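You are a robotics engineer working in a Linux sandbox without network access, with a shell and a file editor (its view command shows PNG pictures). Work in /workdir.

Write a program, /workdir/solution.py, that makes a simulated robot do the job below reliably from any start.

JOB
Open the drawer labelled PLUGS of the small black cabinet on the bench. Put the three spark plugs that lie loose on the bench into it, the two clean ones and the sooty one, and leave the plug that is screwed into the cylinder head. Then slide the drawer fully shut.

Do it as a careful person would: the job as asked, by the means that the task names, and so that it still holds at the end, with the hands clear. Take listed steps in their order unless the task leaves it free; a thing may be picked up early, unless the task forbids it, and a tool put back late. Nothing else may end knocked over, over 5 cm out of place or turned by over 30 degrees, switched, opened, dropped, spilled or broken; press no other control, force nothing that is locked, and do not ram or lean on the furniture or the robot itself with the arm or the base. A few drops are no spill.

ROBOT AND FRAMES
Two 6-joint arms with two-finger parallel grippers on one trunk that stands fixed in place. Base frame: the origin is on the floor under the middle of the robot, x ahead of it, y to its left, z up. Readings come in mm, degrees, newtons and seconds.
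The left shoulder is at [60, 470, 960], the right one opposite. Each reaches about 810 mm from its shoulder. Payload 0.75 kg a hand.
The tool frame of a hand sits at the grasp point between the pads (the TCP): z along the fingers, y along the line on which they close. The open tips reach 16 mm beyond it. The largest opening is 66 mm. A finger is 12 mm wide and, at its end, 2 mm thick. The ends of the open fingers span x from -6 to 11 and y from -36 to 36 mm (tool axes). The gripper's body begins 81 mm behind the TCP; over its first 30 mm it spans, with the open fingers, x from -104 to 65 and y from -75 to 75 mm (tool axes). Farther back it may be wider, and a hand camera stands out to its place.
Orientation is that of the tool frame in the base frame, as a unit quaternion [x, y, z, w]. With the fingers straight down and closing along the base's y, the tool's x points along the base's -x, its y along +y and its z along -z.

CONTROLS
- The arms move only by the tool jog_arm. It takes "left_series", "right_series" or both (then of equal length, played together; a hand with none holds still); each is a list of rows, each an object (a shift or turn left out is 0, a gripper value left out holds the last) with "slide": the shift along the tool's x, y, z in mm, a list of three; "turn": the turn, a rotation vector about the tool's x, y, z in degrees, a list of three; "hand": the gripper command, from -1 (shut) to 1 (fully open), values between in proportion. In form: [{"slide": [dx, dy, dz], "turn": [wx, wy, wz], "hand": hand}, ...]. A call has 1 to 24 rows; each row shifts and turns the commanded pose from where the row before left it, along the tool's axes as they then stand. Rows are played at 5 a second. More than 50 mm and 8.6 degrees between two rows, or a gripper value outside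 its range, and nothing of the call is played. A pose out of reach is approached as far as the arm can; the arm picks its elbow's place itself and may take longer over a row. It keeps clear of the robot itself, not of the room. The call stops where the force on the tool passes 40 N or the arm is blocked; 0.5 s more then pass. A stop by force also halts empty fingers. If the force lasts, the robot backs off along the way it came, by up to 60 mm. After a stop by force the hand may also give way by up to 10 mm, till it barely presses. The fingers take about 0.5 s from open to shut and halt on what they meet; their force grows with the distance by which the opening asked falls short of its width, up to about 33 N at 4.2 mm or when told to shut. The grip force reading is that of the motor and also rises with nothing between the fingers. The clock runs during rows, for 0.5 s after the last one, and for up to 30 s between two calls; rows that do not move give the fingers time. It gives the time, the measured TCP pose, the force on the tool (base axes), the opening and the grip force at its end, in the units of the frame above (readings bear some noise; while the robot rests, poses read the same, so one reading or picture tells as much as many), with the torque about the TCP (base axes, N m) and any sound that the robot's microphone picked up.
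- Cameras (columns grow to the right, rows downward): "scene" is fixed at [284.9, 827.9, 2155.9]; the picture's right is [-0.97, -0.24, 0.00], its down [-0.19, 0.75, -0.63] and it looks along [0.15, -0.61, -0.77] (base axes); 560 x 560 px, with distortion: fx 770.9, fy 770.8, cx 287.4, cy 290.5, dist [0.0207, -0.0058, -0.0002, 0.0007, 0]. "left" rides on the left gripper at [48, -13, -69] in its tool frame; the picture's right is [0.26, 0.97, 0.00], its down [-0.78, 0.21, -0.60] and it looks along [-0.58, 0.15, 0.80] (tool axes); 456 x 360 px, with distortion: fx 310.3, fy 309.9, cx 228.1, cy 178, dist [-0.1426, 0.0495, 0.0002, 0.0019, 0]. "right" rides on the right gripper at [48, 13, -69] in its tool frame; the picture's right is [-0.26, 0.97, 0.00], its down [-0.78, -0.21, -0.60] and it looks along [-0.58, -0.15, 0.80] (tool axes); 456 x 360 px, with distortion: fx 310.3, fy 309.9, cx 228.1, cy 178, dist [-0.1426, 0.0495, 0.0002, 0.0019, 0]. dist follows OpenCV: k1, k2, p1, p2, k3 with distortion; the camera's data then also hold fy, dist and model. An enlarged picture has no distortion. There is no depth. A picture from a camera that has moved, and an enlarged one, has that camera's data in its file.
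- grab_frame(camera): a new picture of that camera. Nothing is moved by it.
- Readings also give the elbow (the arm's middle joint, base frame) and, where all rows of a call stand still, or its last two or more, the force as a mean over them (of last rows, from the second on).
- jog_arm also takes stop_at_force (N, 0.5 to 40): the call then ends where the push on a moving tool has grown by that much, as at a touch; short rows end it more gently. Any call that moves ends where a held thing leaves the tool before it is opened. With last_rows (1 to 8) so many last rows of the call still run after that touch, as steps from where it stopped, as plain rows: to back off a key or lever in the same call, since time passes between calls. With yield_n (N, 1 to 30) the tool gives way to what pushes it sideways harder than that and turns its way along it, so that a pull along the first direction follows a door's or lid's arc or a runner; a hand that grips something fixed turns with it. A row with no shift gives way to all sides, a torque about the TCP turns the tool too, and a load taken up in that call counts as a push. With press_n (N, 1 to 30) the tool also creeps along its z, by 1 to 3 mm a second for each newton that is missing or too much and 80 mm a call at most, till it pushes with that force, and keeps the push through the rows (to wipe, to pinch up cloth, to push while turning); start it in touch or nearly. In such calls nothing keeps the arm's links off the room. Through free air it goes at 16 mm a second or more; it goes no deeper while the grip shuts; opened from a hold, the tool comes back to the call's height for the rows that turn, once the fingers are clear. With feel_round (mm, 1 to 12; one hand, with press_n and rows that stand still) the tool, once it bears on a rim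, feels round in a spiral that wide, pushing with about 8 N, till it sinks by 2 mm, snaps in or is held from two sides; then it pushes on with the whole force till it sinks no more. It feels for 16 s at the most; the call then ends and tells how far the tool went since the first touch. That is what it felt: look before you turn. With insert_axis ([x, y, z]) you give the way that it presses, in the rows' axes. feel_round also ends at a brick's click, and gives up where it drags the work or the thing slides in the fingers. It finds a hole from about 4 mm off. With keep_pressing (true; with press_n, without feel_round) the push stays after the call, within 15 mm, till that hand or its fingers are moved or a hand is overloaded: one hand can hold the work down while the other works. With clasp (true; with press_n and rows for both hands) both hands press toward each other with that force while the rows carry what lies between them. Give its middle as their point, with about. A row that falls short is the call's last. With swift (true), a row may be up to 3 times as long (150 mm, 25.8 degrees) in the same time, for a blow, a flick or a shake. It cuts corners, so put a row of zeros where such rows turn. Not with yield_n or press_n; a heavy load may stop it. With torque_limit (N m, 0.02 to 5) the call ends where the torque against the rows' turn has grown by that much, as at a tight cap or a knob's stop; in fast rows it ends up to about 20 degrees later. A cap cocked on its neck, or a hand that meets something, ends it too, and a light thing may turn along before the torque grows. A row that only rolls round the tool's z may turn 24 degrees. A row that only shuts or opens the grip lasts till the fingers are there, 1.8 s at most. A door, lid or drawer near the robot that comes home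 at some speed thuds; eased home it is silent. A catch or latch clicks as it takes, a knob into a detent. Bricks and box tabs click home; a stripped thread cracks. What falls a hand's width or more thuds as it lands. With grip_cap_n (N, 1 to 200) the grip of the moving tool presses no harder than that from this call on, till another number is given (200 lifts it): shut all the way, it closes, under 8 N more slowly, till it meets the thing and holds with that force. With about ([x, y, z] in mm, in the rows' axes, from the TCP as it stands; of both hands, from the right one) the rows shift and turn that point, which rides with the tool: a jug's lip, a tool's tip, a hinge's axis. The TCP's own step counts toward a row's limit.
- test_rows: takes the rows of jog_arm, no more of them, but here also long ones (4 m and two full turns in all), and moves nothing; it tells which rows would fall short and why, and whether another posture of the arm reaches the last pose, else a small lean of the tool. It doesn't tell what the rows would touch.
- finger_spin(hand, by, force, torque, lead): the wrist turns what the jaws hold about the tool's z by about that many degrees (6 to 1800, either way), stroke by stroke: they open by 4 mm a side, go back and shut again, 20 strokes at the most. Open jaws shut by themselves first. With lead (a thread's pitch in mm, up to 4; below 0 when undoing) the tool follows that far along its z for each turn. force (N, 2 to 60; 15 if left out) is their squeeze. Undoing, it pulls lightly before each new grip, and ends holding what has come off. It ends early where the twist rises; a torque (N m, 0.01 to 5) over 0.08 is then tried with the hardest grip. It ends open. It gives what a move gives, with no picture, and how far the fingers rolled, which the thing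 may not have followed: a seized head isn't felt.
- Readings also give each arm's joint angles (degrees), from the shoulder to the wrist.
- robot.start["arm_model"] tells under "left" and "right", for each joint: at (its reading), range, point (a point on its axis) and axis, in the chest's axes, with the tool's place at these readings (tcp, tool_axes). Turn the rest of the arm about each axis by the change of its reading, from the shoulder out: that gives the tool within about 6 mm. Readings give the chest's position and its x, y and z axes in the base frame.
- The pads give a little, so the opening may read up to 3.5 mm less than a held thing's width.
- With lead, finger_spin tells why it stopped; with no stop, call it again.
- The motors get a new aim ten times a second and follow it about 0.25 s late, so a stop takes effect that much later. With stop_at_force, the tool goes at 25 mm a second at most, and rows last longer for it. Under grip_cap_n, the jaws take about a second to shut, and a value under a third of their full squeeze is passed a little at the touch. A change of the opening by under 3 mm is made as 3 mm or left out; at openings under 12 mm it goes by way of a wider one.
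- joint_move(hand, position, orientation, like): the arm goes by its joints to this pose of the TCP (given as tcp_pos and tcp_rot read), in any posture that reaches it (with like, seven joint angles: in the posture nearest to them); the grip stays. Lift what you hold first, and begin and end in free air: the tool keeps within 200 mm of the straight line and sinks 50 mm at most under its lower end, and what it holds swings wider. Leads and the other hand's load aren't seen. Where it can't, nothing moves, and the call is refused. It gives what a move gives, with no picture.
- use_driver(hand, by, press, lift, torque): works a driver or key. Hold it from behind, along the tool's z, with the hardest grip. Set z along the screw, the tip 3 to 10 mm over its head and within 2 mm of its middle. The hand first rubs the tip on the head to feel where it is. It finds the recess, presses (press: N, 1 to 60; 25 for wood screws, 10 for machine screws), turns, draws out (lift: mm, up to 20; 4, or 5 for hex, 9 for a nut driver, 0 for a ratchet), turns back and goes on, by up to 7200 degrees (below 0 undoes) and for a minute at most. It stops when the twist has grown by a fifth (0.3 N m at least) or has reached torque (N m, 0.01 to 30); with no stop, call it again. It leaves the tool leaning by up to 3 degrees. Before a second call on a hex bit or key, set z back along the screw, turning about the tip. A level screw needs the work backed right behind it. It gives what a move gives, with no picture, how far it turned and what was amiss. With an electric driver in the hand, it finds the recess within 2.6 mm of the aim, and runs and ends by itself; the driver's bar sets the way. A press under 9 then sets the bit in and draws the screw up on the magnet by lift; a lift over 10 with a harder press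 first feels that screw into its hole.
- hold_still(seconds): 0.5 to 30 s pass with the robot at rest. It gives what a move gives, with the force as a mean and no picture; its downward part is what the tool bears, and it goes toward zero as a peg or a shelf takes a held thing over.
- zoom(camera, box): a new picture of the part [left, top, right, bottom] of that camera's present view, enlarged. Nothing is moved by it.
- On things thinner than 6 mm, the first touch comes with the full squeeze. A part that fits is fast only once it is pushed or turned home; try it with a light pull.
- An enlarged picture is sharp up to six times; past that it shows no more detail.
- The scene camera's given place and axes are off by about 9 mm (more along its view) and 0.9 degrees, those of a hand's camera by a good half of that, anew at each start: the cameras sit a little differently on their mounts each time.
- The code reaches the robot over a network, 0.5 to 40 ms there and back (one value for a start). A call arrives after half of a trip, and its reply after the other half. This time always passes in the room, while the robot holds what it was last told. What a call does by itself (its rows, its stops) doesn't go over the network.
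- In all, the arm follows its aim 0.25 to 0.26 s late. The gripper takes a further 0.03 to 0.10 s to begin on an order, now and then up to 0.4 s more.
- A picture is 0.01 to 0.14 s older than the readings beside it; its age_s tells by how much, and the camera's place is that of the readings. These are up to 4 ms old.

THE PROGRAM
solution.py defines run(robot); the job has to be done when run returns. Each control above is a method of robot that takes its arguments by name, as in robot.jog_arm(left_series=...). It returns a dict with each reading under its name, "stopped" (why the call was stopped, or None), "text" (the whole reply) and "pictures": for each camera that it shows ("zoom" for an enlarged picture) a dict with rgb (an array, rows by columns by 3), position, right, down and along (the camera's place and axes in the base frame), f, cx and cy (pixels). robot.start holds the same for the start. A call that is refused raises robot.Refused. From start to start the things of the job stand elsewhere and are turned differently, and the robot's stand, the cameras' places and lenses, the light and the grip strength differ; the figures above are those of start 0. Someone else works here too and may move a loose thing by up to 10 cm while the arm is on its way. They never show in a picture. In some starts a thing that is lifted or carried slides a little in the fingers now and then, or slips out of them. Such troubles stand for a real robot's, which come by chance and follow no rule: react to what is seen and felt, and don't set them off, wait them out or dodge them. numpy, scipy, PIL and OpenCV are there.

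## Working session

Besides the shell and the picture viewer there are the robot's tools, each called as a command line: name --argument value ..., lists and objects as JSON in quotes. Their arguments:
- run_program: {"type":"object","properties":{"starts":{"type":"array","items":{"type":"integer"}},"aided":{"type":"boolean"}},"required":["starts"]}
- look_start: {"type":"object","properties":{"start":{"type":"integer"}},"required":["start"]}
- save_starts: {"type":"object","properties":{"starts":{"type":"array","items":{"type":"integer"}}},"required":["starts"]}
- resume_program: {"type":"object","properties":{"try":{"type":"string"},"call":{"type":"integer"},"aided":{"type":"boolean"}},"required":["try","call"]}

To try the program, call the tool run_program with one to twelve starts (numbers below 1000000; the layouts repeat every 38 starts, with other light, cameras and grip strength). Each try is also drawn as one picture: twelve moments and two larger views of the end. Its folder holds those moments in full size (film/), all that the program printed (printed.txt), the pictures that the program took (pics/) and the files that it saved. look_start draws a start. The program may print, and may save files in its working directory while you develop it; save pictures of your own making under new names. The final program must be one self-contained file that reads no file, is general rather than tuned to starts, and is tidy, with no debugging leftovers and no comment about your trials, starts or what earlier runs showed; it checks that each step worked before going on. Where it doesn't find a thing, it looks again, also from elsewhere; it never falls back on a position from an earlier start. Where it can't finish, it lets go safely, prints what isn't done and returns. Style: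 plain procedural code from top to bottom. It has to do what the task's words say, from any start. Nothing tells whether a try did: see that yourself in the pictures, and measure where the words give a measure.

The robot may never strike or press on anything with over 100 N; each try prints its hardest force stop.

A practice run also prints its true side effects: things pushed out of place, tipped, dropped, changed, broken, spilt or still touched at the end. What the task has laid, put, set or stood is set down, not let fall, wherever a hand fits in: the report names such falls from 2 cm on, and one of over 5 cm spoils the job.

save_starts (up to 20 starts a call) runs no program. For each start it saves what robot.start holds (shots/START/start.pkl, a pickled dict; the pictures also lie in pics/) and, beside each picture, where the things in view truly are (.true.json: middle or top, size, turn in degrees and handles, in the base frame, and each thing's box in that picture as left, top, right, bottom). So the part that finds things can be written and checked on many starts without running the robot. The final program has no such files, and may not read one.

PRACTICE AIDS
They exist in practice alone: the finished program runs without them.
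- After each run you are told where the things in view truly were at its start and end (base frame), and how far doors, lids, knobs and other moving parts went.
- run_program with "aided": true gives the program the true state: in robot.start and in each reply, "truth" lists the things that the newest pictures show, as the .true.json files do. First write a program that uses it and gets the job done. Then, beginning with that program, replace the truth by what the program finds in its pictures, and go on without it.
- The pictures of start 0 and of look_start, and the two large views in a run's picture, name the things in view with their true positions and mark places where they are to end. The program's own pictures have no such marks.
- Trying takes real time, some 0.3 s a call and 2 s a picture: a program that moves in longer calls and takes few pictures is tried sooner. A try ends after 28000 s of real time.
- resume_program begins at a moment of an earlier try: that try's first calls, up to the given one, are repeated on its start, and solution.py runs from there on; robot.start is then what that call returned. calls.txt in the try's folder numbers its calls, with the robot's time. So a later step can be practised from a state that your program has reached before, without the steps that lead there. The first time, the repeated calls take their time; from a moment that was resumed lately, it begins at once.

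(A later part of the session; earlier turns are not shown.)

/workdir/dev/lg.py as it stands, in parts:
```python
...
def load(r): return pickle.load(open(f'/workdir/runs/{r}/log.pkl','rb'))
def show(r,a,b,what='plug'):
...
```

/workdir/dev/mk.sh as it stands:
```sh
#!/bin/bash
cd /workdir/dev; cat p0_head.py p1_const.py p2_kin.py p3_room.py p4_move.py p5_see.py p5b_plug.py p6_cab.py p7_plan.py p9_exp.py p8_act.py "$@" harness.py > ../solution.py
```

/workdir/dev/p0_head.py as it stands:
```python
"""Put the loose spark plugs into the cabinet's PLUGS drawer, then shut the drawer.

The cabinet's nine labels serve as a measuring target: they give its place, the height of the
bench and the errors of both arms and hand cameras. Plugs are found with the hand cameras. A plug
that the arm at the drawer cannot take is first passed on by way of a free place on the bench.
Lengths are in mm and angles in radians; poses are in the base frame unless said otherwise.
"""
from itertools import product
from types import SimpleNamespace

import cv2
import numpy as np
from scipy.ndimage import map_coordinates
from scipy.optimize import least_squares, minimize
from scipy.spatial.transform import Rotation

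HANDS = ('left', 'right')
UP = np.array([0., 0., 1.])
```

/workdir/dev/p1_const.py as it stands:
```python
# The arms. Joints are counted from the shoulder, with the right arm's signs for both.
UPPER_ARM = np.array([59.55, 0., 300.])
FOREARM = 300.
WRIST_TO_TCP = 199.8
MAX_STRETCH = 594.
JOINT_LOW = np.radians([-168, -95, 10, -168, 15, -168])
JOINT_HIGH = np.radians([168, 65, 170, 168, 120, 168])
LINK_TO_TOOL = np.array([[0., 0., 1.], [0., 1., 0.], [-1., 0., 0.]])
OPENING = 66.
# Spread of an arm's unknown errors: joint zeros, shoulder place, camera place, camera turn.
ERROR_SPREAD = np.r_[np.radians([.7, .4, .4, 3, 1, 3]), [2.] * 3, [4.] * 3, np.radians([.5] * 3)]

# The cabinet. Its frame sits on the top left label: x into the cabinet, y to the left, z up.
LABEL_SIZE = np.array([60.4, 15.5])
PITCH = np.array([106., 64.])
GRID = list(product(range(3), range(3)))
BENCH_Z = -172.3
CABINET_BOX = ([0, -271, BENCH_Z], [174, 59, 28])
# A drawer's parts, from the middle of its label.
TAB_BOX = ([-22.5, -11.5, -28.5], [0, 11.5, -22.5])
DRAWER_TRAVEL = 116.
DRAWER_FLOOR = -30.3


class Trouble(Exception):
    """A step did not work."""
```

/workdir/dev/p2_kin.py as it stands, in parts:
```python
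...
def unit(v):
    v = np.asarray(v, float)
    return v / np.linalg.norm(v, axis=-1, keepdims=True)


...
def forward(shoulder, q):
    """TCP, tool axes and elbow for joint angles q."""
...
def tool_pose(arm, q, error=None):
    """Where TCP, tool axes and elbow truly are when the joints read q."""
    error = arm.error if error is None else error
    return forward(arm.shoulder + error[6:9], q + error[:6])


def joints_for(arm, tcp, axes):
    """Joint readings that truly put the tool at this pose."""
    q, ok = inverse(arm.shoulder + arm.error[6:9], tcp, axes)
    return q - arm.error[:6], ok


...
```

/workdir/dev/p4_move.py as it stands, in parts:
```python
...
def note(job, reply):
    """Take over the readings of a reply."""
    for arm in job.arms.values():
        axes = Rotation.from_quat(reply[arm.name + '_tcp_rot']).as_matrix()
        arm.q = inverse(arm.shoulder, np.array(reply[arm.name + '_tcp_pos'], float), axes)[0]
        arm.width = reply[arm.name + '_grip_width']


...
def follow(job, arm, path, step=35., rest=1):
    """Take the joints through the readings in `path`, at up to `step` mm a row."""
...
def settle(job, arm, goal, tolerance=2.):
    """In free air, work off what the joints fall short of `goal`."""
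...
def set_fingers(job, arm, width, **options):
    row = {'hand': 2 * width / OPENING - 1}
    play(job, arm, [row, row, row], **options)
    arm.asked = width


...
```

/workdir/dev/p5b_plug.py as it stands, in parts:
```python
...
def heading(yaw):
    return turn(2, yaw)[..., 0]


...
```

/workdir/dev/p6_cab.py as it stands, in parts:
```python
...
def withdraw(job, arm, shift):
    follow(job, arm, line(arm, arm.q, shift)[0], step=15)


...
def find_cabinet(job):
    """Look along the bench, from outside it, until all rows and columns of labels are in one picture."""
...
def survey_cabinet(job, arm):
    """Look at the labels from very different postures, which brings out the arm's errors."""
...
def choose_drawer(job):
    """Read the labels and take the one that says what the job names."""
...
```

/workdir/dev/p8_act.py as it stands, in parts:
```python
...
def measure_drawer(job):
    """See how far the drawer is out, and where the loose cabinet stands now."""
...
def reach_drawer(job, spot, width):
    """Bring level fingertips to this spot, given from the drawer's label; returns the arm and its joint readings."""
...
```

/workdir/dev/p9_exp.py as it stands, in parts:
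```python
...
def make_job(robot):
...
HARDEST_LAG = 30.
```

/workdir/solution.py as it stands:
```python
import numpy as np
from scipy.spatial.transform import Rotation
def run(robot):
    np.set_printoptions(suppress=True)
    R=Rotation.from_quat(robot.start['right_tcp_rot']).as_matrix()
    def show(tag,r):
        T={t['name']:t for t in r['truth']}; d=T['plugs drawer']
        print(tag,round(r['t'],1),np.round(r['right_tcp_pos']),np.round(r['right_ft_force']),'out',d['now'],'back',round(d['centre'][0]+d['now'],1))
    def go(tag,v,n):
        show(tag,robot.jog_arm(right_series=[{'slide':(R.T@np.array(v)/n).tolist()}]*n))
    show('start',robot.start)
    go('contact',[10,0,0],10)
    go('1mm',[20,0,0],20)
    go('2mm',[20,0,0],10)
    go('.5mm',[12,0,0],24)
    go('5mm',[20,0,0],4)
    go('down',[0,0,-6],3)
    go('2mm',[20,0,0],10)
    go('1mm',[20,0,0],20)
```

```bash
cd /workdir/dev && cat p8_act.py; cat lib.py lg.py replay.py
```

```text
# ---------------------------------------------------------------- the drawer

def nearest_arm(job, point):
    return min(job.arms.values(), key=lambda arm: np.linalg.norm(arm.shoulder - point))


def drawer_in_view(job, view):
    """The cabinet's pose and how far the drawer is out; None if the view does not tell."""
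    quads = np.array(bright_quads(view)).reshape(-1, 4, 2)
    if len(quads) < 4:
        return None
    corners = np.array([label_corners(cell) for cell in GRID if cell != job.cell])
    miss = np.abs(project(view, from_cabinet(job.cabinet, corners))[:, None] - quads).max((2, 3))
    corners, pixels = corners[miss.min(1) < 22], quads[miss.argmin(1)[miss.min(1) < 22]]
    if len(corners) < 3:
        return None

    def picture_of(points, v):
        return project(view, from_cabinet(v[:4], points @ spin([*v[4:], 0]).T))

    fit = least_squares(lambda v: np.r_[(picture_of(corners, v) - pixels).ravel(), 60 * v[4:]],
                        np.r_[job.cabinet, 0, 0], loss='soft_l1', f_scale=.5, x_scale=[1, 1, 1, .004, .004, .004])
    outs = np.arange(-4, DRAWER_TRAVEL + 12, .1)
    miss = np.abs(picture_of(np.array([label_corners(job.cell, out) for out in outs]), fit.x)[:, None] - quads)
    miss = np.sqrt((miss**2).mean((2, 3))).min(1)
    if np.median(np.abs(fit.fun)) > .6 or miss.min() > 3:
        return None
    return np.r_[fit.x[:2], job.cabinet[2], fit.x[3]], outs[miss.argmin()]


def measure_drawer(job):
    """See how far the drawer is out, and where the loose cabinet stands now."""
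    arm = nearest_arm(job, job.cabinet[:3])
    set_fingers(job, arm, OPENING)
    target = from_cabinet(job.cabinet, label_place(np.add(job.cell, 1) / 2, job.out / 2))
    eyes = from_cabinet(job.cabinet, label_place(job.cell) + lattice((-300, -260, -220), np.arange(-200, 101, 50), (0, 50, 100)))
    choices = viewpoints(job, arm, target, eyes)
    corners = from_cabinet(job.cabinet, [label_corners(cell, job.out * (cell == job.cell)) for cell in GRID])
    whole = shows(job, arm, choices, OPENING, corners.reshape(-1, 3)).reshape(-1, len(GRID), 4).all(-1)
    own = GRID.index(job.cell)
    slant = np.arccos(unit(corners[own].mean(0) - camera_pose(arm, choices)[0]) @ heading(job.cabinet[3]))
    worth = 9 * whole[:, own] + np.minimum(whole.sum(1), 7) - 6 * np.abs(slant - .55) - effort(arm, choices) / 2
    for view in views_from(job, arm, choices, worth):
        seen = drawer_in_view(job, view)
        if seen:
            job.cabinet, job.out = seen
            return
    raise Trouble('the drawer could not be seen')


def reach_drawer(job, spot, width):
    """Bring level fingertips to this spot, given from the drawer's label; returns the arm and its joint readings."""
    options = []
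    for arm, swing, side in product(job.arms.values(), np.radians([0, 10, -10, 20, -20, 30, -30]), (1, -1)):
        axes = turn(2, job.cabinet[3] + swing) @ np.array([[0, 0, 1], [side, 0, 0], [0, side, 0]])
        tips = from_cabinet(job.cabinet, [label_place(job.cell, out) + spot for out in (job.out, -15, DRAWER_TRAVEL + 60)])
        q, ok = joints_for(arm, tips - axes @ FINGERTIP, np.broadcast_to(axes, (3, 3, 3)))
        if ok.all():
            options.append((4 * abs(swing) + np.abs(q[:, 5]).max() / 3 + abs(q[1, 0]), arm, q[0]))
    if not options:
        raise Trouble('no arm reaches the drawer')
    _, arm, q = min(options, key=lambda option: option[0])
    set_fingers(job, arm, width)
    approach(job, arm, q, -55 * heading(job.cabinet[3]))
    return arm, q


def drag(job, arm, q, shift):
    """Shift the tool from q against the drawer's friction, slowly; returns how far it falls short."""
    length, way = np.linalg.norm(shift), unit(shift)
    start, done, asked = tool_pose(arm, q)[0], 0., 0.
    while length - done > 1.5 and asked - done < HARDEST_LAG:
        step = min(length - done, 20, HARDEST_LAG + 6 - asked + done)
        asked += step
        follow(job, arm, [line(arm, q, way * asked)[0][-1]], step=6, rest=2)
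        done = (tool_pose(arm, arm.q)[0] - start) @ way
    print('  drag', round(asked), round(done, 1), arm.width)
    return length - done


def open_drawer(job):
    """Pinch the tab and pull the drawer out."""
    outward = -heading(job.cabinet[3])
    for _ in range(4):
        arm, q = reach_drawer(job, np.mean(TAB_BOX, 0) * [0, 1, 1] - [5, 0, 0], 34)
        settle(job, arm, q)
        set_fingers(job, arm, 0)
        if 2 < arm.width < 9:
            travelled = DRAWER_TRAVEL - job.out
            job.out += travelled - drag(job, arm, q, outward * travelled)
        set_fingers(job, arm, 34)
        withdraw(job, arm, outward * 45)
        measure_drawer(job)
        print('opened %.1f' % job.out, job.cabinet)
        if job.out > DRAWER_TRAVEL - 6:
            return
    raise Trouble('the drawer does not open')


def shut_drawer(job):
    """Ease the drawer home with shut fingertips."""
    inward = heading(job.cabinet[3])
    for attempt in range(3):
        arm, q = reach_drawer(job, [-3, 0, -8], 0)
        drag(job, arm, q, inward * (job.out + 3 + 2 * attempt))
        follow(job, arm, line(arm, aimed(arm), inward * 4)[0], step=4, rest=3)
        withdraw(job, arm, -inward * 60)
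        job.out = 0.
        measure_drawer(job)
        print('shut %.1f' % job.out, job.cabinet)
        if job.out < 1.5:
            return
    raise Trouble('the drawer does not shut')


def look_into_drawer(job):
    """The plugs that can be seen lying in the open drawer."""
    middle = from_cabinet(job.cabinet, label_place(job.cell, job.out) + [62, 0, DRAWER_FLOOR + PLUG_HEIGHT])
    arm = nearest_arm(job, middle)
    set_fingers(job, arm, OPENING)
    choices = viewpoints(job, arm, middle, middle + lattice((-70, -45, -20), (-40, -20, 0, 20, 40), (150, 180, 210)), 25)
    floor = middle + lattice((-50, -25, 0, 25, 50, 65), (-38, 0, 38), [0])
    worth = shows(job, arm, choices, OPENING, floor).sum(1) - effort(arm, choices) / 3
    for view in views_from(job, arm, choices, worth):
        job.views.append(('drawer', view, job.cabinet.copy(), job.out, len(job.robot.log)))
        return plugs_in_view(job, view, middle[:2] - [60, 48], middle[:2] + [75, 48], middle[2])
    return []


# ---------------------------------------------------------------- finding the plugs

def note_plugs(job, view):
    """Bring the list of plugs on the bench up to date with this view; returns those that it shows."""
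    low, high = job.cabinet[:2] + BENCH_AREA
    seen = plugs_in_view(job, view, low, high, job.cabinet[2] + BENCH_Z + PLUG_HEIGHT)
    job.plugs = seen + [plug for plug in job.plugs
                        if all(plug_gap(plug.place, plug.yaw, new) > 12 for new in seen)
                        and not shows(job, view.arm, view.q, view.width, plug_ends(plug, 12)).all()]
    job.views.append(('bench', view, job.cabinet.copy(), job.out, len(job.robot.log)))
    return seen


def search_bench(job, wanted):
    """Look over the bench, outward from where a plug was last missed, until so many plugs are known."""
    spots = lattice(*(np.arange(low + 25, high, 35) for low, high in BENCH_AREA.T), [BENCH_Z + PLUG_HEIGHT])
    spots = from_cabinet(job.cabinet, spots[box_distance(spots, furniture(job, 0)) > 15])
    spots = spots[np.argsort(np.linalg.norm(spots - job.missed, axis=1))]
    around = lattice((-36, 36), (-36, 36), [0])
    while len(spots) and len(job.plugs) < wanted:
        arm = nearest_arm(job, spots[0])
        if arm.asked != OPENING:
            set_fingers(job, arm, OPENING)
        eyes = spots[0] + lattice((-210, -150, -90, -30), (-110, -40, 40, 110), (170, 290)) + job.dice.uniform(-20, 20, 3)
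        choices = viewpoints(job, arm, spots[0], eyes)
        near = spots[:120]

        def covered(q):
            framed = in_picture(arm, q, OPENING, (near[:, None] + around).reshape(-1, 3))
            steep = unit(camera_pose(arm, q)[0][..., None, :] - near)[..., 2] > .6
            return framed.reshape(*q.shape[:-1], len(near), 4).all(-1) & steep & shows(job, arm, q, OPENING, near)

        cover = covered(choices)
        worth = 100 * cover[:, 0] + cover.sum(1) - 2 * effort(arm, choices)
        done = np.zeros(len(spots), bool)
        for view in views_from(job, arm, choices, worth):
            note_plugs(job, view)
            done[:len(near)] = covered(view.q)
            break
        spots = spots[1:][~done[1:]]


def look_closely(job, arm, plug):
    """Measure a plug from above; returns it anew, or None if it is not there."""
    set_fingers(job, arm, OPENING)
    middle = plug.place + 11 * heading(plug.yaw)
    choices = viewpoints(job, arm, middle, middle + lattice((-170, -120, -70, -20), (-110, -55, 0, 55, 110), (110, 150, 190)), 22)
    sight = camera_pose(arm, choices)[0] - middle
    framed = in_picture(arm, choices, OPENING, middle + lattice((-45, 45), (-45, 45), [0])).all(1)
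    whole = shows(job, arm, choices, OPENING, plug_ends(plug, 6)).all(1)
    worth = (20 * whole + 5 * framed + 6 * unit(sight)[:, 2] - 4 * np.abs(unit(sight) @ heading(plug.yaw))
             - np.linalg.norm(sight, axis=1) / 100 - effort(arm, choices) / 3)
    for view in views_from(job, arm, choices, worth, 2):
        for seen in note_plugs(job, view):
            if plug_gap(seen.place, seen.yaw, plug) < 15:
                return seen
    job.plugs = [other for other in job.plugs if other is not plug]
    job.missed = plug.place
    return None


def still_there(view, plug):
    """Whether the plug's white ceramic shows where it is expected."""
    steps = lattice(np.linspace(-4, 4, 3), np.linspace(-4, 4, 9), np.radians([-5, 0, 5]))
    poses = np.c_[plug.place[:2] + steps[:, :2] @ turn(2, plug.yaw)[:2, :2].T, plug.yaw + steps[:, 2]]
    ceramic, metal, unrest, weak = outline_fit(view, log_colours(view), poses, plug.place[2])
    if ceramic.max() < .9: print('  there', ceramic.max().round(2), weak.max().round(2))
    return ceramic.max() > .7


# ---------------------------------------------------------------- moving the plugs

def pick_up(job, plug, move):
    """Take a plug by its ceramic and lift it clear of the bench."""
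    arm, back = move.arm, -STAND_OFF * tool_pose(move.arm, move.q)[1][:, 2]
    set_fingers(job, arm, PICK_WIDTH)
    above = line(arm, move.q, back)[0][-1]
    travel(job, arm, above)
    settle(job, arm, above, 3)
    view = take_view(job, arm)
    job.views.append(('standoff', view, job.cabinet.copy(), job.out, len(job.robot.log)))
    job.missed = plug.place
    job.plugs = [other for other in job.plugs if other is not plug]
    if not still_there(view, plug):
        raise Trouble('a plug is not where it was')
    descend(job, arm, move.q, back)
    set_fingers(job, arm, 0)
    print('  grip', arm.width, shortfall(arm, move.q).round(), end='')
    if not CERAMIC_WIDTH[0] < arm.width < CERAMIC_WIDTH[1]:
        set_fingers(job, arm, PICK_WIDTH)
        withdraw(job, arm, back)
        raise Trouble('the fingers missed the ceramic')
    tcp, axes = grasp_frame(GRASPS[move.goal.kind])
    arm.held = (plug_balls(np.zeros(3), np.array([1., 0, 0])) - tcp) @ axes
    follow(job, arm, line(arm, move.q, back)[0], step=15)


def put_down(job, arm, goal):
    """Carry the plug to its destination, lower it till it touches and let go."""
    back = PUT_RISE * UP if goal.final else -STAND_OFF * tool_pose(arm, goal.q)[1][:, 2]
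    approach(job, arm, goal.q, back)
    print('  put', arm.width, shortfall(arm, goal.q).round(), *report(job, arm))
    if arm.width < CERAMIC_WIDTH[0] / 2:
        raise Trouble('a plug has left the fingers')
    arm.held = None
    set_fingers(job, arm, RELEASE_WIDTH if goal.final else PICK_WIDTH)
    (job.inside if goal.final else job.plugs).append(goal)
    withdraw(job, arm, back)


def next_plug(job):
    """The plug to move next, and the drawer's state for it: those to be passed on come before the drawer opens."""
    plans = []
    for plug in job.plugs:
        goals = destinations(job, [other for other in job.plugs if other is not plug])
        opened, shut = (plan_move(job, plug, out, goals) for out in (DRAWER_TRAVEL, 0))
        if job.out > 5:
            plans.append((-opened.cost, plug, opened, True) if opened.cost < np.inf else (1000 + shut.cost, plug, shut, False))
        elif opened.goal.final and opened.cost <= shut.cost:
            plans.append((1000 + opened.cost, plug, opened, True))
        else:
            plans.append((shut.cost, plug, shut, False))
    cost, *plan = min(plans, key=lambda entry: entry[0])
    if cost == np.inf:
        raise Trouble('a plug cannot be reached')
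    return plan


def move_a_plug(job):
    """Take one plug a stage further: into the drawer, or to where that can be done from."""
    plug, move, needs_open = next_plug(job)
    if needs_open != (job.out > 5):
        (open_drawer if needs_open else shut_drawer)(job)
        return
    plug = look_closely(job, move.arm, plug)
    if plug is None:
        raise Trouble('a plug is not where it was')
    move = plan_move(job, plug, job.out, destinations(job, [other for other in job.plugs if other is not plug]))
    if move.cost == np.inf:
        raise Trouble('a plug cannot be reached')
    print(move.arm.name, plug.place.round(), round(np.degrees(plug.yaw)), 'cost %.1f' % move.cost, (GRASPS[move.goal.kind] * [1, 57.3, 57.3]).round(), 'IN' if move.goal.final else 'relay', move.goal.place.round(), round(np.degrees(move.goal.yaw)))
    pick_up(job, plug, move)
    put_down(job, move.arm, move.goal)
    if move.goal.final:
        seen = look_into_drawer(job)
        print('  inside', ['%.2f' % p.score for p in seen])
        hidden = sorted(job.inside, key=lambda plug: -min([np.linalg.norm(plug.place - new.place) for new in seen], default=0))
        job.inside = seen + hidden[:max(len(job.inside) - len(seen), 0)]


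def report(job, arm):
    T = [t for t in job.robot.log[-1][2].get('truth', []) if t['name'].endswith('spark plug')]
    if not T or arm.held is None: return ''
    tcp, R, _ = tool_pose(arm, arm.q)
    c = tcp + R @ (arm.held[5] + (arm.held[5] - arm.held[6]) / 11)
    t = min(T, key=lambda t: np.linalg.norm(t['centre'] - c))
    return (t['centre'] - c).round(), t['centre'][2]


def recover(job):
    for arm in job.arms.values():
        if arm.held is not None and arm.width < CERAMIC_WIDTH[0] / 2:
            job.missed, arm.held = tool_pose(arm, arm.q)[0], None


def run(robot):
    job = make_job(robot)
    job.plugs, job.inside, job.views, job.dice = [], [], [], np.random.default_rng(0)
    robot.job = job
    find_cabinet(job)
    for arm in job.arms.values():
        survey_cabinet(job, arm)
    choose_drawer(job)
    job.spots = relay_spots(job)
    job.missed = from_cabinet(job.cabinet, [-70, 0, BENCH_Z])
    print(job.cabinet)
    for _ in range(24):
        if len(job.inside) >= 3:
            break
        try:
            search_bench(job, 3 - len(job.inside))
            if not job.plugs:
                break
            move_a_plug(job)
        except Trouble as trouble:
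            print('TROUBLE', trouble, len(robot.log))
            recover(job)
    shut_drawer(job)
    for arm in job.arms.values():
        park(job, arm)
import pickle,sys
exec(''.join(open('/workdir/dev/'+f).read() for f in ['p0_head.py','p1_const.py','p2_kin.py','p3_room.py','p4_move.py','p5_see.py','p5b_plug.py','p6_cab.py','p7_plan.py','p9_exp.py']))
np.set_printoptions(suppress=True,linewidth=170,precision=2)
def sheet(ims,cols,name='a',scale=1):
    ims=[i[:,:,::-1] for i in ims]; ims+= [ims[0]*0]*(-len(ims)%cols)
    im=np.vstack([np.hstack(ims[i:i+cols]) for i in range(0,len(ims),cols)])
    cv2.imwrite(f'/workdir/tmp/{name}.png',cv2.resize(im,None,fx=scale,fy=scale,interpolation=cv2.INTER_AREA if scale<1 else cv2.INTER_CUBIC))
def plane(v,org,ea,eb,ra,rb,S,tick=10,gamma=.7):
    a,b=np.meshgrid(np.arange(ra[0],ra[1],1/S),np.arange(rb[0],rb[1],1/S))
    px=project(v,np.array(org)+a[...,None]*np.array(ea)+b[...,None]*np.array(eb)).astype(np.float32)
    im=np.uint8(255*(cv2.remap(v.rgb,px[...,0],px[...,1],cv2.INTER_CUBIC)/255.)**gamma)
    ov=im.copy()
    for t in range(-300,300,tick):
        x=int((t-ra[0])*S); y=int((t-rb[0])*S); col=(0,255,0) if t==0 else (0,130,255)
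        cv2.line(ov,(x,0),(x,2000),col,1); cv2.line(ov,(0,y),(2000,y),col,1)
    im=cv2.addWeighted(im,.6,ov,.4,0)
    for t in range(-300,300,tick*2):
        cv2.putText(im,str(t),(int((t-ra[0])*S)+2,12),0,.38,(255,255,0)); cv2.putText(im,str(t),(2,int((t-rb[0])*S)-2),0,.38,(255,255,0))
    return im
def fake_job(x,y,out=116.):
    st=pickle.load(open('/workdir/shots/0/start.pkl','rb'))
    job=make_job(SimpleNamespace(start=st)); job.keep_out=CLUTTER_BOX; job.cabinet=np.array([x,y,1092.3,0.]); job.out=out
    return job
def load_views(run):
    vs,cab,arms=pickle.load(open(f'/workdir/runs/{run}/views.pkl','rb'))
    arms={n:SimpleNamespace(**a) for n,a in arms.items()}
    out=[]
    for tag,d in vs:
        v=SimpleNamespace(**d); v.arm=arms[v.arm]; v.tag=tag; out.append(v)
    job=SimpleNamespace(cabinet=cab,arms=arms,cell=(0,0),out=0.,keep_out=CLUTTER_BOX)
    return job,out
import pickle,sys,numpy as np
np.set_printoptions(suppress=True,linewidth=200,precision=1)
def load(r): return pickle.load(open(f'/workdir/runs/{r}/log.pkl','rb'))
def show(r,a,b,what='plug'):
    log=load(r)
    for i in range(a,min(b,len(log))):
        n,kw,d=log[i]
        if n!='jog_arm': print(i,n); continue
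        h='left' if 'left_series' in kw else 'right'; rows=kw[h+'_series']
        T=d.get('truth',[]); p=np.array(d[h+'_tcp_pos'])
        if what=='plug':
            t=min([t for t in T if t['name'].endswith('spark plug')],key=lambda t:np.linalg.norm(t['centre']-p)); x=(t['centre'],t['yaw'],t['tilt'])
        else:
            x=[(t['centre'][:2],t.get('yaw'),t.get('now')) for t in T if t['name'] in('plugs drawer','black parts cabinet')]
        print(i,h[0],len(rows),'%.1f'%d['t'],p.round(),np.array(d[h+'_ft_force']).round(),d[h+'_grip_width'],x,(d['stopped'] or '')[8:45])
if __name__=='__main__': show(sys.argv[1],int(sys.argv[2]),int(sys.argv[3]),*sys.argv[4:])
"""replay a logged run offline through the current code: python replay.py RUN"""
import sys,pickle,traceback
src=open('/workdir/solution.py').read(); src=src[:src.index('# ---- development harness')]
exec(compile(src,'/workdir/solution.py','exec'))
np.set_printoptions(suppress=True,linewidth=170,precision=2)
class End(BaseException): pass
class Fake:
    class Refused(Exception): pass
    def __init__(s,run):
        s.all=pickle.load(open(f'/workdir/runs/{run}/log.pkl','rb')); s.start=s.all[0][2]; s.log=s.all[:1]
    def __getattr__(s,name):
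        def call(**kw):
            if len(s.log)>=min(len(s.all),s.stop): raise End()
            e=s.all[len(s.log)]
            if e[0]!=name: print('diverged at',len(s.log),name,e[0]); raise End()
            s.log.append(e); return e[2]
        return call
def replay(r,stop=10**9):
    robot=Fake(r); robot.stop=stop
    try: run(robot)
    except End: pass
    except Exception: traceback.print_exc()
    return robot
if __name__=='__main__': replay(sys.argv[1])
```

```bash
cd /workdir/dev && ls ../runs | tail -30; cat > t20.py <<'E'
from lib import *
from lg import load
import glob,os
rows=[]
for r in ['013_start1','014_start0','014_start2','014_start3','014_start4','014_start5','014_start35']:
    log=load(r)
    job=make_job(SimpleNamespace(start=log[0][2]))
    for i,(n,kw,d) in enumerate(log):
        if n!='jog_arm': continue
        h='left' if 'left_series' in kw else 'right'
        note(job,d); arm=job.arms[h]
        tcp,ax,_=forward(arm.shoulder,arm.q)
        far=np.linalg.norm(tcp-ax[:,2]*WRIST_TO_TCP-arm.shoulder)
        F=np.linalg.norm(d[h+'_ft_force'])
        rows.append((far,F,np.degrees(arm.q[4])))
        if d['stopped']: print(r,i,h,round(far),round(F),np.degrees(arm.q).round(),d['stopped'][:110])
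rows=np.array(rows)
for a in range(300,600,20):
    m=(rows[:,0]>=a)&(rows[:,0]<a+20)
    if m.any(): print(a,m.sum(),np.percentile(rows[m,1],[50,90,100]))
for a in range(560,600,4):
    m=(rows[:,0]>=a)&(rows[:,0]<a+4)
    if m.any(): print(a,m.sum(),np.percentile(rows[m,1],[50,90,100]))
E
python t20.py
```

```text
002_start1
004_start0
005_start0
005_start3
006_start3
007_start0
008_start0
009_start1
009_start2
009_start4
010_start1
010_start2
010_start4
011_start1
012_start1
013_start1
014_start0
014_start2
014_start3
014_start35
014_start4
014_start5
015_start2
016_start4
014_start0 161 left 586 30 [-59.  47.  41.  31.  75. 121.] stopped in row 8 (left hand): the held thing left the tool; the commanded pose is now the measured one
014_start2 108 right 588 35 [ 62.  52.  39. -30.  50.  58.] stopped in row 5 (right hand): the force on the tool passed its limit at 40 N (the readings are from after the
014_start2 110 right 562 15 [ 55.  38.  55. -24.  55.  46.] stopped in row 6 (right hand): the held thing left the tool; the commanded pose is now the measured one
014_start2 179 right 572 15 [ 46.  31.  50. -12.  84. -73.] stopped in row 9 (right hand): the held thing left the tool; the commanded pose is now the measured one
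014_start2 257 right 589 16 [  57.   51.   39.  -26.   65. -114.] stopped in row 5 (right hand): the force on the tool passed its limit at 40 N (the readings are from after the
014_start2 302 right 440 3 [  35.    7.   98.  -16.   56. -134.] stopped in row 7 (right hand): the held thing left the tool; the commanded pose is now the measured one
014_start2 350 right 422 1 [  33.    4.  103.  -11.   52. -151.] stopped in row 7 (right hand): the held thing left the tool; the commanded pose is now the measured one
014_start3 119 left 592 1 [-46.  36.  36.  -3.  41.  -1.] stopped in row 2 (left hand): the force on the tool passed its limit at 40 N (the readings are from after the 
014_start35 74 left 552 20 [-27.  32.  60. -16.  53.  30.] stopped in row 6 (left hand): the held thing left the tool; the commanded pose is now the measured one
300 4 [13.7 14.4 14.6]
320 5 [12.7 14.1 14.4]
340 27 [13.8 16.2 18.1]
360 12 [14.3 17.2 18.6]
380 37 [12.6 16.7 19.6]
400 52 [13.9 17.4 21.2]
420 85 [10.8 19.8 23.2]
440 110 [15.3 20.2 25. ]
460 216 [13.6 19.7 24.7]
480 110 [16.7 22.  24.9]
500 88 [16.9 23.2 27.6]
520 160 [19.9 24.5 29.3]
540 211 [21.  27.9 32.3]
560 221 [24.7 30.3 34.1]
580 232 [27.6 34.5 39.5]
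560 58 [23.2 28.5 32.3]
564 37 [22.6 28.8 32.6]
568 47 [24.8 28.9 31.9]
572 38 [26.  30.4 32.3]
576 41 [28.3 31.5 34.1]
580 47 [25.9 31.2 39. ]
584 75 [28.6 34.1 39.5]
588 67 [30.7 35.3 37.4]
592 43 [23.6 34.4 37.2]
```

```bash
cd /workdir/runs; for r in 014_start0 014_start2 014_start3 014_start4 014_start35; do echo == $r; cat $r/printed.txt | cut -c1-200; done
```

```text
== 014_start0
[ 574.12  116.44 1092.13    0.  ]
right [ 528. -156.  929.] 72 cost 28.7 [ 21. -45.   0.] relay [468.  -4. 929.] 0
  there 0.19 -0.05
TROUBLE a plug is not where it was 58
right [464. -78. 929.] 69 cost 24.1 [ 21. -34. 180.] relay [468.  -4. 929.] 0
  grip 15.6 [-1.  0.  0.]TROUBLE the fingers missed the ceramic 75
right [464. -78. 929.] 71 cost 24.4 [ 21. -34.   0.] relay [468.  -4. 929.] 0
  grip 11.3 [ 0.  0. -3.]  put 11.0 [-0. -1. -3.] [ 1.  0. -2.] 930.0
TROUBLE a plug is not where it was 102
  drag 120 115.2 5.3
opened 113.6 [ 572.63  116.28 1092.13    0.01]
left [639. 262. 929.] 271 cost 15.4 [ 31. -11. 180.] IN [ 525.  111. 1071.] 350
  grip 10.8 [2. 0. 3.]  put 10.6 [-1.  1.  2.] [ 3.  0. -1.] 1088.0
  inside []
left [467.  -3. 929.] 0 cost 19.0 [ 31. -34. 180.] IN [ 513.  100. 1071.] 350
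  grip 10.6 [-1.  2. -2.]TROUBLE the left arm stopped in row 8 (left hand): the held thing left the tool; the commanded pose is now the measured one 162
left [461.  -3. 929.] -1 cost 18.6 [ 31. -34. 180.] IN [ 513.  100. 1071.] 350
  grip 10.6 [-2. -0. -5.]  put 10.3 [ 0.  1. -4.] [ 2. -1. -6.] 1092.0
  inside ['1.35']
left [498. 214. 929.] 133 cost 9.2 [31.  0.  0.] IN [ 512.  134. 1071.] 350
  grip 10.6 [-1.  1. -0.]  put 10.6 [ 0. -1. -1.] [3. 1. 0.] 1097.0
  inside ['1.52', '1.38']
  drag 119 116.8 0.0
shut 0.2 [ 575.98  116.42 1092.13   -0.  ]
== 014_start2
[ 574.74  -86.2  1093.25   -0.01]
left [581.  34. 930.] 325 cost 34.5 [ 21. -45.   0.] relay [470.  35. 930.] 0
  grip 11.6 [-1.  1. -3.]  put 11.6 [ 0.  0. -3.] [-3.  2. -4.] 930.0
left [499. 241. 930.] 108 cost 48.8 [31. 34.  0.] relay [491. -45. 930.] 180
  there 0.02 -0.04
TROUBLE a plug is not where it was 67
left [496. 332. 930.] 110 cost 49.5 [31.  0.  0.] relay [492. 119. 930.] 202
  grip 10.9 [ 0.  1. -1.]  put 10.6 [ 1.  1. -0.] [-1.  1. -1.] 930.0
right [489. 115. 930.] 201 cost 27.8 [ 21.  45. 180.] relay [ 480. -496.  930.] 112
  grip 10.9 [-0. -1.  0.]TROUBLE the right arm stopped in row 5 (right hand): the force on the tool passed its limit at 40 N (the readings are from after the stop); the commanded pose is now the measu
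TROUBLE the right arm stopped in row 6 (right hand): the held thing left the tool; the commanded pose is now the measured one 111
left [467.  36. 930.] -4 cost 108.7 [ 31. -23.   0.] relay [490. 162. 930.] 225
  grip 10.6 [-1.  0. -1.]  put 10.6 [ 0.  0. -4.] [ 4.  6. -4.] 930.0
left [497.  70. 930.] 113 cost 35.3 [21. 34.  0.] relay [491.  -5. 930.] 180
  grip 11.6 [-2.  1. -0.]  put 11.2 [ 0.  1. -2.] [-0.  1. -1.] 932.0
right [489.  -7. 930.] 179 cost 20.5 [31. 23.  0.] relay [ 465. -485.  930.] 0
  grip 10.6 [-0. -0. -5.]TROUBLE the right arm stopped in row 9 (right hand): the held thing left the tool; the commanded pose is now the measured one 180
right [485.  -8. 930.] 40 cost 20.6 [ 21. -34.   0.] relay [ 465. -485.  930.] 0
  grip 11.6 [-1.  0. -0.]  put 11.2 [-0. -0. -1.] [ 2.  2. -2.] 930.0
left [497. 169. 930.] 225 cost 34.8 [ 21. -34. 180.] relay [470.  35. 930.] 0
  grip 11.2 [-1. -0. -4.]  put 10.9 [-1.  2. -6.] [ 1.  1. -6.] 930.0
  drag 117 115.7 5.3
opened 116.7 [ 574.8   -86.29 1093.25   -0.01]
right [469.  30. 930.] 1 cost 18.6 [ 31. -34. 180.] IN [ 512.  -70. 1072.] 9
  grip 10.6 [-1. -0. -1.]TROUBLE the right arm stopped in row 5 (right hand): the force on the tool passed its limit at 40 N (the readings are from after the stop); the commanded pose is now the measu
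right [ 449. -253.  930.] 358 cost 7.6 [ 31. -23. 180.] IN [ 524.  -77. 1072.] 19
  grip 10.6 [-1. -1. -5.]TROUBLE the right arm stopped in row 7 (right hand): the held thing left the tool; the commanded pose is now the measured one 303
right [ 437. -260.  930.] 11 cost 7.6 [ 31. -23. 180.] IN [ 524.  -77. 1072.] 19
  grip 10.9 [-2.  1. -3.]TROUBLE the right arm stopped in row 7 (right hand): the held thing left the tool; the commanded pose is now the measured one 351
right [ 427. -261.  930.] 7 cost 7.5 [ 31. -11.   0.] IN [ 511.  -88. 1072.] 19
  grip 10.9 [-2.  1.  0.]  put 10.9 [ 0. -1. -2.] [ 1.  0. -1.] 1093.0
  inside ['1.42']
right [ 465. -486.  930.] 1 cost 7.2 [ 31. -11.   0.] IN [ 509.  -84. 1072.] 29
  grip 10.9 [-1. -0.  0.]  put 10.9 [ 1.  1. -1.] [ 2.  1. -1.] 1092.0
  inside ['1.43', '1.39']
TROUBLE a plug is not where it was 405
  drag 122 119.6 0.0
shut 0.2 [ 577.74  -84.22 1093.25   -0.02]
== 014_start3
[ 575.6   -32.73 1092.      0.  ]
  drag 123 115.4 5.5
opened 107.3 [ 569.73  -35.56 1092.      0.03]
  drag 13 8.8 5.5
opened 113.2 [ 566.62  -36.58 1092.      0.04]
left [519. 168. 929.] 193 cost 25.7 [ 31. -23.   0.] IN [ 526.  -29. 1071.] 292
  grip 10.5 [-1. -3.  1.]  put 10.5 [ 1.  1. -2.] [-1.  2. -3.] 1100.0
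  inside ['1.44']
left [480.  88. 929.] 313 cost 26.2 [ 31. -23.   0.] IN [ 534.  -24. 1071.] 312
  grip 10.5 [-2.  1. -2.]TROUBLE the left arm stopped in row 2 (left hand): the force on the tool passed its limit at 40 N (the readings are from after the stop); the commanded pose is now the measure
right [ 508. -275.  929.] 266 cost 23.1 [21.  0.  0.] IN [ 506.  -16. 1071.] 2
  grip 11.3 [-1. -0. -2.]  put 11.3 [-1.  0. -2.] [ 3.  3. -4.] 1094.0
  inside ['1.47', '1.40']
right [ 407. -281.  929.] 81 cost 24.6 [ 31. -11.   0.] IN [ 508.  -57. 1071.] 12
  there 0.14 -0.1
TROUBLE a plug is not where it was 156
right [ 405. -282.  929.] 81 cost 24.6 [ 31. -11.   0.] IN [ 508.  -57. 1071.] 12
  there 0.14 -0.25
TROUBLE a plug is not where it was 167
right [ 420. -460.  929.] 89 cost 24.6 [ 31. -11.   0.] IN [ 508.  -57. 1071.] 12
  there 0.31 -0.02
TROUBLE a plug is not where it was 173
TROUBLE a plug is not where it was 181
right [ 404. -270.  929.] 86 cost 24.6 [ 31. -11.   0.] IN [ 508.  -57. 1071.] 12
  there 0.16 -0.1
TROUBLE a plug is not where it was 191
right [ 406. -339.  929.] 82 cost 24.6 [ 31. -11.   0.] IN [ 508.  -57. 1071.] 12
  there 0.19 -0.17
TROUBLE a plug is not where it was 200
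right [ 408. -460.  929.] 276 cost 24.6 [ 31. -11.   0.] IN [ 508.  -57. 1071.] 12
  there 0.43 -0.05
TROUBLE a plug is not where it was 209
right [ 406. -308.  929.] 85 cost 24.6 [ 31. -11.   0.] IN [ 508.  -57. 1071.] 12
  there 0.16 -0.1
TROUBLE a plug is not where it was 217
right [ 417. -484.  929.] 86 cost 24.6 [ 31. -11.   0.] IN [ 508.  -57. 1071.] 12
  there 0.21 -0.29
TROUBLE a plug is not where it was 223
  drag 125 116.2 0.0
shut 22.4 [ 593.39  -26.73 1092.     -0.05]
  drag 33 25.9 0.0
shut 14.1 [ 613.11  -18.94 1092.     -0.11]
  drag 27 20.5 0.0
shut 9.9 [ 630.81  -12.45 1092.     -0.17]
Traceback (most recent call last):
  File "solution.py", line 1319, in run
    _run(p)
    ~~~~^^^
  File "solution.py", line 1298, in run
    shut_drawer(job)
    ~~~~~~~~~~~^^^^^
  File "solution.py", line 1094, in shut_drawer
    raise Trouble('the drawer does not shut')
<run_path>.Trouble: the drawer does not shut

== 014_start4
[ 631.81  -84.68 1091.18    0.  ]
left [545. 171. 928.] 190 cost 43.0 [31. 34.  0.] relay [547.  80. 928.] 203
  grip 10.8 [ 0. -0.  0.]  put 10.8 [-1. -0. -5.] [-5.  2.  2.] 935.0
left [559.  64. 928.] 166 cost 43.0 [31. 34.  0.] relay [547.  80. 928.] 203
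  grip 10.8 [-0.  2. -2.]  put 10.8 [ 2.  3. -1.] [-7.  2.  0.] 930.0
right [543.  77. 928.] 197 cost 29.1 [ 31.  45. 180.] relay [ 545. -492.  928.] 135
  grip 11.1 [-1. -2. -1.]  put 11.1 [-1. -1. -2.] [-6.  0. -0.] 930.0
left [655. 278. 928.] 181 cost 52.0 [31. 34.  0.] relay [547.  80. 928.] 203
  grip 10.8 [-2.  2. -4.]  put 10.8 [ 1.  0. -4.] [-5.  3. -2.] 930.0
right [547.  81. 928.] 200 cost 38.2 [ 31.  45. 180.] relay [ 547. -209.  928.] 158
  grip 10.8 [-1. -1. -1.]  put 10.8 [-1.  1. -2.] [-6.  2. -0.] 930.0
  drag 120 114.8 5.4
opened 108.5 [ 624.1   -87.89 1091.18    0.04]
  drag 10 6.9 5.4
opened 110.0 [ 619.67  -88.94 1091.18    0.04]
right [ 560. -341.  928.] 116 cost 19.1 [31.  0.  0.] IN [ 551.  -80. 1070.] 2
  grip 10.8 [ 1. -2. -3.]  put 10.8 [-1.  1. -3.] [-5.  5. -5.] 1093.0
  inside ['1.34']
right [ 548. -211.  928.] 156 cost 18.5 [ 31. -11.   0.] IN [ 562. -105. 1070.] 22
  grip 10.8 [-0.  1. -2.]  put 10.8 [-0.  1.  2.] [-4.  3.  1.] 1093.0
  inside ['1.36', '1.25']
right [ 544. -495.  928.] 132 cost 12.2 [ 31. -11.   0.] IN [ 563. -109. 1070.] 12
  grip 11.1 [-2.  0. -5.]  put 11.1 [-1.  1. -2.] [-1.  3. -1.] 1095.0
  inside ['1.57', '1.39', '1.25']
  drag 120 114.0 0.0
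shut 26.8 [ 649.99  -78.78 1091.18   -0.05]
  drag 38 31.1 0.0
shut 17.7 [ 675.24  -69.67 1091.18   -0.14]
  drag 29 23.9 0.0
shut 15.0 [ 698.16  -62.18 1091.18   -0.21]
Traceback (most recent call last):
  File "solution.py", line 1319, in run
    _run(p)
    ~~~~^^^
  File "solution.py", line 1298, in run
    shut_drawer(job)
    ~~~~~~~~~~~^^^^^
  File "solution.py", line 1094, in shut_drawer
    raise Trouble('the drawer does not shut')
<run_path>.Trouble: the drawer does not shut

== 014_start35
[ 627.42 -129.99 1097.07    0.  ]
left [545.  29. 934.] 296 cost 34.9 [ 21. -45.   0.] relay [521. -10. 934.] 0
  there 0.88 0.72
  grip 13.1 [-1.  1. -1.]  put 12.7 [ 0. -0. -2.] [-3. -3. -7.] 931.0
left [648. 132. 934.] 331 cost 61.2 [ 21. -45.   0.] relay [536. 120. 934.] 248
  grip 11.2 [-1. -1. -2.]TROUBLE the left arm stopped in row 6 (left hand): the held thing left the tool; the commanded pose is now the measured one 75
left [633. 159. 934.] 295 cost 61.2 [ 21. -45.   0.] relay [536. 120. 934.] 248
  grip 11.6 [-0.  1. -3.]  put 11.3 [-1. -1. -2.] [ 0. -1. -8.] 930.0
right [537. 120. 934.] 248 cost 40.7 [31. 45.  0.] relay [ 534. -541.  934.] 90
  grip 10.9 [-1. -1. -1.]  put 10.9 [-0. -2. -3.] [-5. -4. -7.] 930.0
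  drag 119 115.5 5.4
opened 118.9 [ 627.57 -129.81 1097.07    0.01]
right [518. -13. 934.] 0 cost 14.6 [ 31. -34. 180.] IN [ 575. -121. 1076.] 21
  grip 10.6 [-0. -1.  1.]  put 10.6 [-1. -1. -3.] [ 1. -3. -8.] 1081.0
  inside ['1.46']
right [ 576. -321.  934.] 221 cost 15.9 [31.  0.  0.] IN [ 550. -147. 1076.] 351
  grip 10.7 [0. 0. 1.]  put 10.6 [ 1. -1. -2.] [-0. -3. -6.] 1096.0
  inside ['1.67', '1.54']
right [ 534. -541.  934.] 89 cost 22.2 [ 31. -11.   0.] IN [ 550. -115. 1076.] 11
  grip 10.9 [-0.  0.  1.]  put 10.8 [ 0. -1. -1.] [-1. -3. -3.] 1094.0
  inside ['1.62', '1.40']
  drag 120 120.6 0.0
shut 0.2 [ 629.07 -128.2  1097.07   -0.  ]
```

```bash
cd /workdir/dev && python - <<'E'
from lg import *
log=load('014_start4')
for t in log[-8][2]['truth']:
    if 'cabinet' in t['name'] or t['name']=='plugs drawer': print(t)
for i,(n,kw,d) in enumerate(log):
    if n=='jog_arm':
        T=[t for t in d.get('truth',[]) if t['name']=='plugs drawer']
        if T and 1<T[0]['now']<105: print(i,end=' ')
print()
show('014_start4',150,170,'d')
show('014_start4',277,288,'d')
E
```

```text
{'name': 'plugs drawer', 'centre': [719.0, -75.0, 1073.0], 'handles': [[639.0, -64.0, 1067.0]], 'moves': 'slides', 'axis': [-0.99, 0.14, 0.0], 'now': 19.0, 'shut_open': [0.0, 121.0]}
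{'name': 'black parts cabinet', 'centre': [743.0, -186.0, 1020.0], 'size': [330.0, 170.0, 200.0], 'yaw': -98.0, 'tilt': 0, 'foot_top_z': [920.0, 1120.0]}
162 163 164 165 166 280 281 282 283 284 285 286 287 288 290 291 292 293 294 295 296 297 298 299 300 301 302 304 306 308 309 310 311 312 313 314 315 316 317 318 319 320 
150 r 4 359.4 [ 513. -206.  937.] [-11.  -8.   4.] 10.8 [([695.0, -84.0], None, 0.0), ([715.0, -190.0], -90.0, None)] 
151 r 3 360.7 [ 515. -206.  937.] [-0. -0.  4.] 33.8 [([695.0, -84.0], None, 0.0), ([715.0, -190.0], -90.0, None)] 
152 r 8 362.8 [ 477. -193.  976.] [13. 14. -2.] 33.8 [([695.0, -84.0], None, 0.0), ([715.0, -190.0], -90.0, None)] 
153 r 3 371.6 [ 476. -193.  976.] [ 9.  9. -2.] 33.8 [([695.0, -84.0], None, 0.0), ([715.0, -190.0], -90.0, None)] 
154 r 17 375.5 [ 561. -100. 1068.] [-11. -14.   0.] 33.8 [([695.0, -84.0], None, 0.0), ([715.0, -190.0], -90.0, None)] 
155 r 2 376.4 [ 560.  -96. 1069.] [-11. -13.   1.] 33.8 [([695.0, -84.0], None, 0.0), ([715.0, -190.0], -90.0, None)] 
156 r 9 378.8 [ 606.  -93. 1066.] [-15. -15.  -0.] 33.8 [([695.0, -84.0], None, 0.0), ([715.0, -190.0], -90.0, None)] 
157 r 2 379.7 [ 605.  -96. 1064.] [15. 18. -4.] 33.8 [([695.0, -84.0], None, 0.0), ([715.0, -190.0], -90.0, None)] 
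158 r 2 380.6 [ 605.  -96. 1068.] [ 0.  0. -7.] 33.8 [([695.0, -84.0], None, 0.0), ([715.0, -190.0], -90.0, None)] 
159 r 9 382.9 [ 614. -100. 1072.] [-15. -14.  -1.] 33.8 [([695.0, -84.0], None, 0.0), ([715.0, -190.0], -90.0, None)] 
160 r 2 383.8 [ 616.  -97. 1067.] [-13. -16.  -0.] 33.8 [([695.0, -84.0], None, 0.0), ([715.0, -190.0], -90.0, None)] 
161 r 3 385.1 [ 616.  -96. 1067.] [-12. -14.   0.] 5.4 [([695.0, -83.0], None, -0.0), ([715.0, -190.0], -90.0, None)] 
162 r 10 387.6 [ 598.  -98. 1068.] [20. 19. -2.] 5.4 [([678.0, -84.0], None, 13.4), ([712.0, -190.0], -89.0, None)] 
163 r 6 389.4 [ 580.  -98. 1068.] [20. 17. -3.] 5.4 [([660.0, -85.0], None, 31.2), ([712.0, -190.0], -89.0, None)] 
164 r 6 391.1 [ 559.  -99. 1068.] [18. 15. -2.] 5.4 [([639.0, -85.0], None, 50.7), ([712.0, -190.0], -89.0, None)] 
165 r 7 393.0 [ 540.  -99. 1068.] [18. 16. -4.] 5.4 [([620.0, -86.0], None, 69.3), ([711.0, -190.0], -89.0, None)] 
166 r 7 394.9 [ 520. -100. 1068.] [16. 16. -2.] 5.4 [([600.0, -87.0], None, 87.4), ([710.0, -190.0], -89.0, None)] 
167 r 6 396.6 [ 500. -101. 1068.] [16. 13. -3.] 5.4 [([580.0, -87.0], None, 107.1), ([710.0, -190.0], -89.0, None)] 
168 r 3 398.0 [ 495.  -96. 1066.] [ 7. 11. -5.] 34.3 [([580.0, -87.0], None, 107.1), ([710.0, -190.0], -89.0, None)] 
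169 r 5 399.5 [ 451.  -95. 1062.] [ 9. 15. -5.] 34.3 [([580.0, -87.0], None, 107.1), ([710.0, -190.0], -89.0, None)] 
277 r 2 621.7 [ 485. -105. 1087.] [1. 2. 5.] 0.0 [([573.0, -89.0], None, 109.7), ([707.0, -190.0], -88.0, None)] 
278 r 6 623.4 [ 494. -106. 1085.] [ -9. -11.   0.] 0.0 [([573.0, -89.0], None, 109.7), ([707.0, -190.0], -88.0, None)] 
279 r 7 625.3 [ 510. -100. 1086.] [-15. -12.   0.] 0.0 [([584.0, -85.0], None, 107.6), ([713.0, -190.0], -89.0, None)] 
280 r 7 627.2 [ 529.  -97. 1086.] [-16. -12.   1.] 0.0 [([603.0, -82.0], None, 94.5), ([717.0, -189.0], -90.0, None)] 
281 r 7 629.2 [ 549.  -95. 1086.] [-16. -11.   0.] 0.0 [([622.0, -81.0], None, 78.8), ([719.0, -189.0], -91.0, None)] 
282 r 7 631.1 [ 569.  -92. 1086.] [-17. -11.   1.] 0.0 [([643.0, -79.0], None, 65.7), ([724.0, -189.0], -92.0, None)] 
283 r 7 633.0 [ 588.  -92. 1086.] [-12.  -6.   2.] 0.0 [([662.0, -79.0], None, 50.3), ([727.0, -189.0], -93.0, None)] 
284 r 8 635.1 [ 609.  -93. 1086.] [-20. -13.  -0.] 0.0 [([683.0, -80.0], None, 29.5), ([727.0, -189.0], -93.0, None)] 
285 r 4 636.4 [ 612.  -93. 1085.] [-18. -11.   1.] 0.0 [([686.0, -80.0], None, 26.8), ([727.0, -189.0], -93.0, None)] 
286 r 14 639.7 [ 551.  -94. 1082.] [14. 16. -4.] 0.0 [([686.0, -80.0], None, 26.7), ([727.0, -189.0], -93.0, None)] 
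287 r 3 641.2 [ 551.  -94. 1083.] [11. 13. -3.] 65.9 [([686.0, -80.0], None, 26.7), ([727.0, -189.0], -93.0, None)] 
```

```bash
cd /workdir/dev && cat > x1.py <<'E'

def cab_truth(job):
    T = job.robot.log[-1][2].get('truth', [])
    c = [t for t in T if t['name'] == 'black parts cabinet']
    d = [t for t in T if t['name'] == 'plugs drawer']
    return (c[0]['centre'], c[0]['yaw'], c[0]['tilt'], d[0]['now']) if c and d else None


def drag(job, arm, q, shift, weight):
    start, axes, _ = tool_pose(arm, q)
    length, way = np.linalg.norm(shift), unit(shift)
    side = np.cross(UP, way)
    asked, done = -weight * UP, 0.
    follow(job, arm, [joints_for(arm, start + asked, axes)[0]], step=4)
    while length - done > 1 and asked @ way - done < HARDEST_LAG:
        asked = asked + way * min(length - done, 15, HARDEST_LAG + 4 - asked @ way + done)
        follow(job, arm, [joints_for(arm, start + asked, axes)[0]], step=4)
        moved = tool_pose(arm, arm.q)[0] - start
        done = moved @ way
        asked = asked - .7 * (moved @ side) * side
    print('  drag', asked.round(), moved.round(), arm.width, cab_truth(job))
    follow(job, arm, [joints_for(arm, start + done * way, axes)[0]], step=4)
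    return done


def slide_drawer(job, goal, weight):
    outward = -heading(job.cabinet[3])
    arm, q = reach_drawer(job, np.mean(TAB_BOX, 0) * [0, 1, 1] - [5, 0, 0], 34)
    settle(job, arm, q)
    set_fingers(job, arm, 0)
    if 2 < arm.width < 9:
        job.out += np.sign(goal - job.out) * drag(job, arm, q, outward * (goal - job.out), weight)
    set_fingers(job, arm, 34)
    withdraw(job, arm, outward * 45)
    job.out = max(job.out, 0)
    measure_drawer(job)
    print('out %.1f' % job.out, job.cabinet, cab_truth(job))


def run(robot):
    job = make_job(robot)
    job.plugs, job.inside, job.views, job.dice = [], [], [], np.random.default_rng(0)
    robot.job = job
    find_cabinet(job)
    for arm in job.arms.values():
        survey_cabinet(job, arm)
    choose_drawer(job)
    print(job.cabinet, cab_truth(job))
    for w in (0, 6, 12):
        print('W', w)
        slide_drawer(job, 116, w)
        slide_drawer(job, -3, w)
E
./mk.sh x1.py
```

```text
(no output)
```

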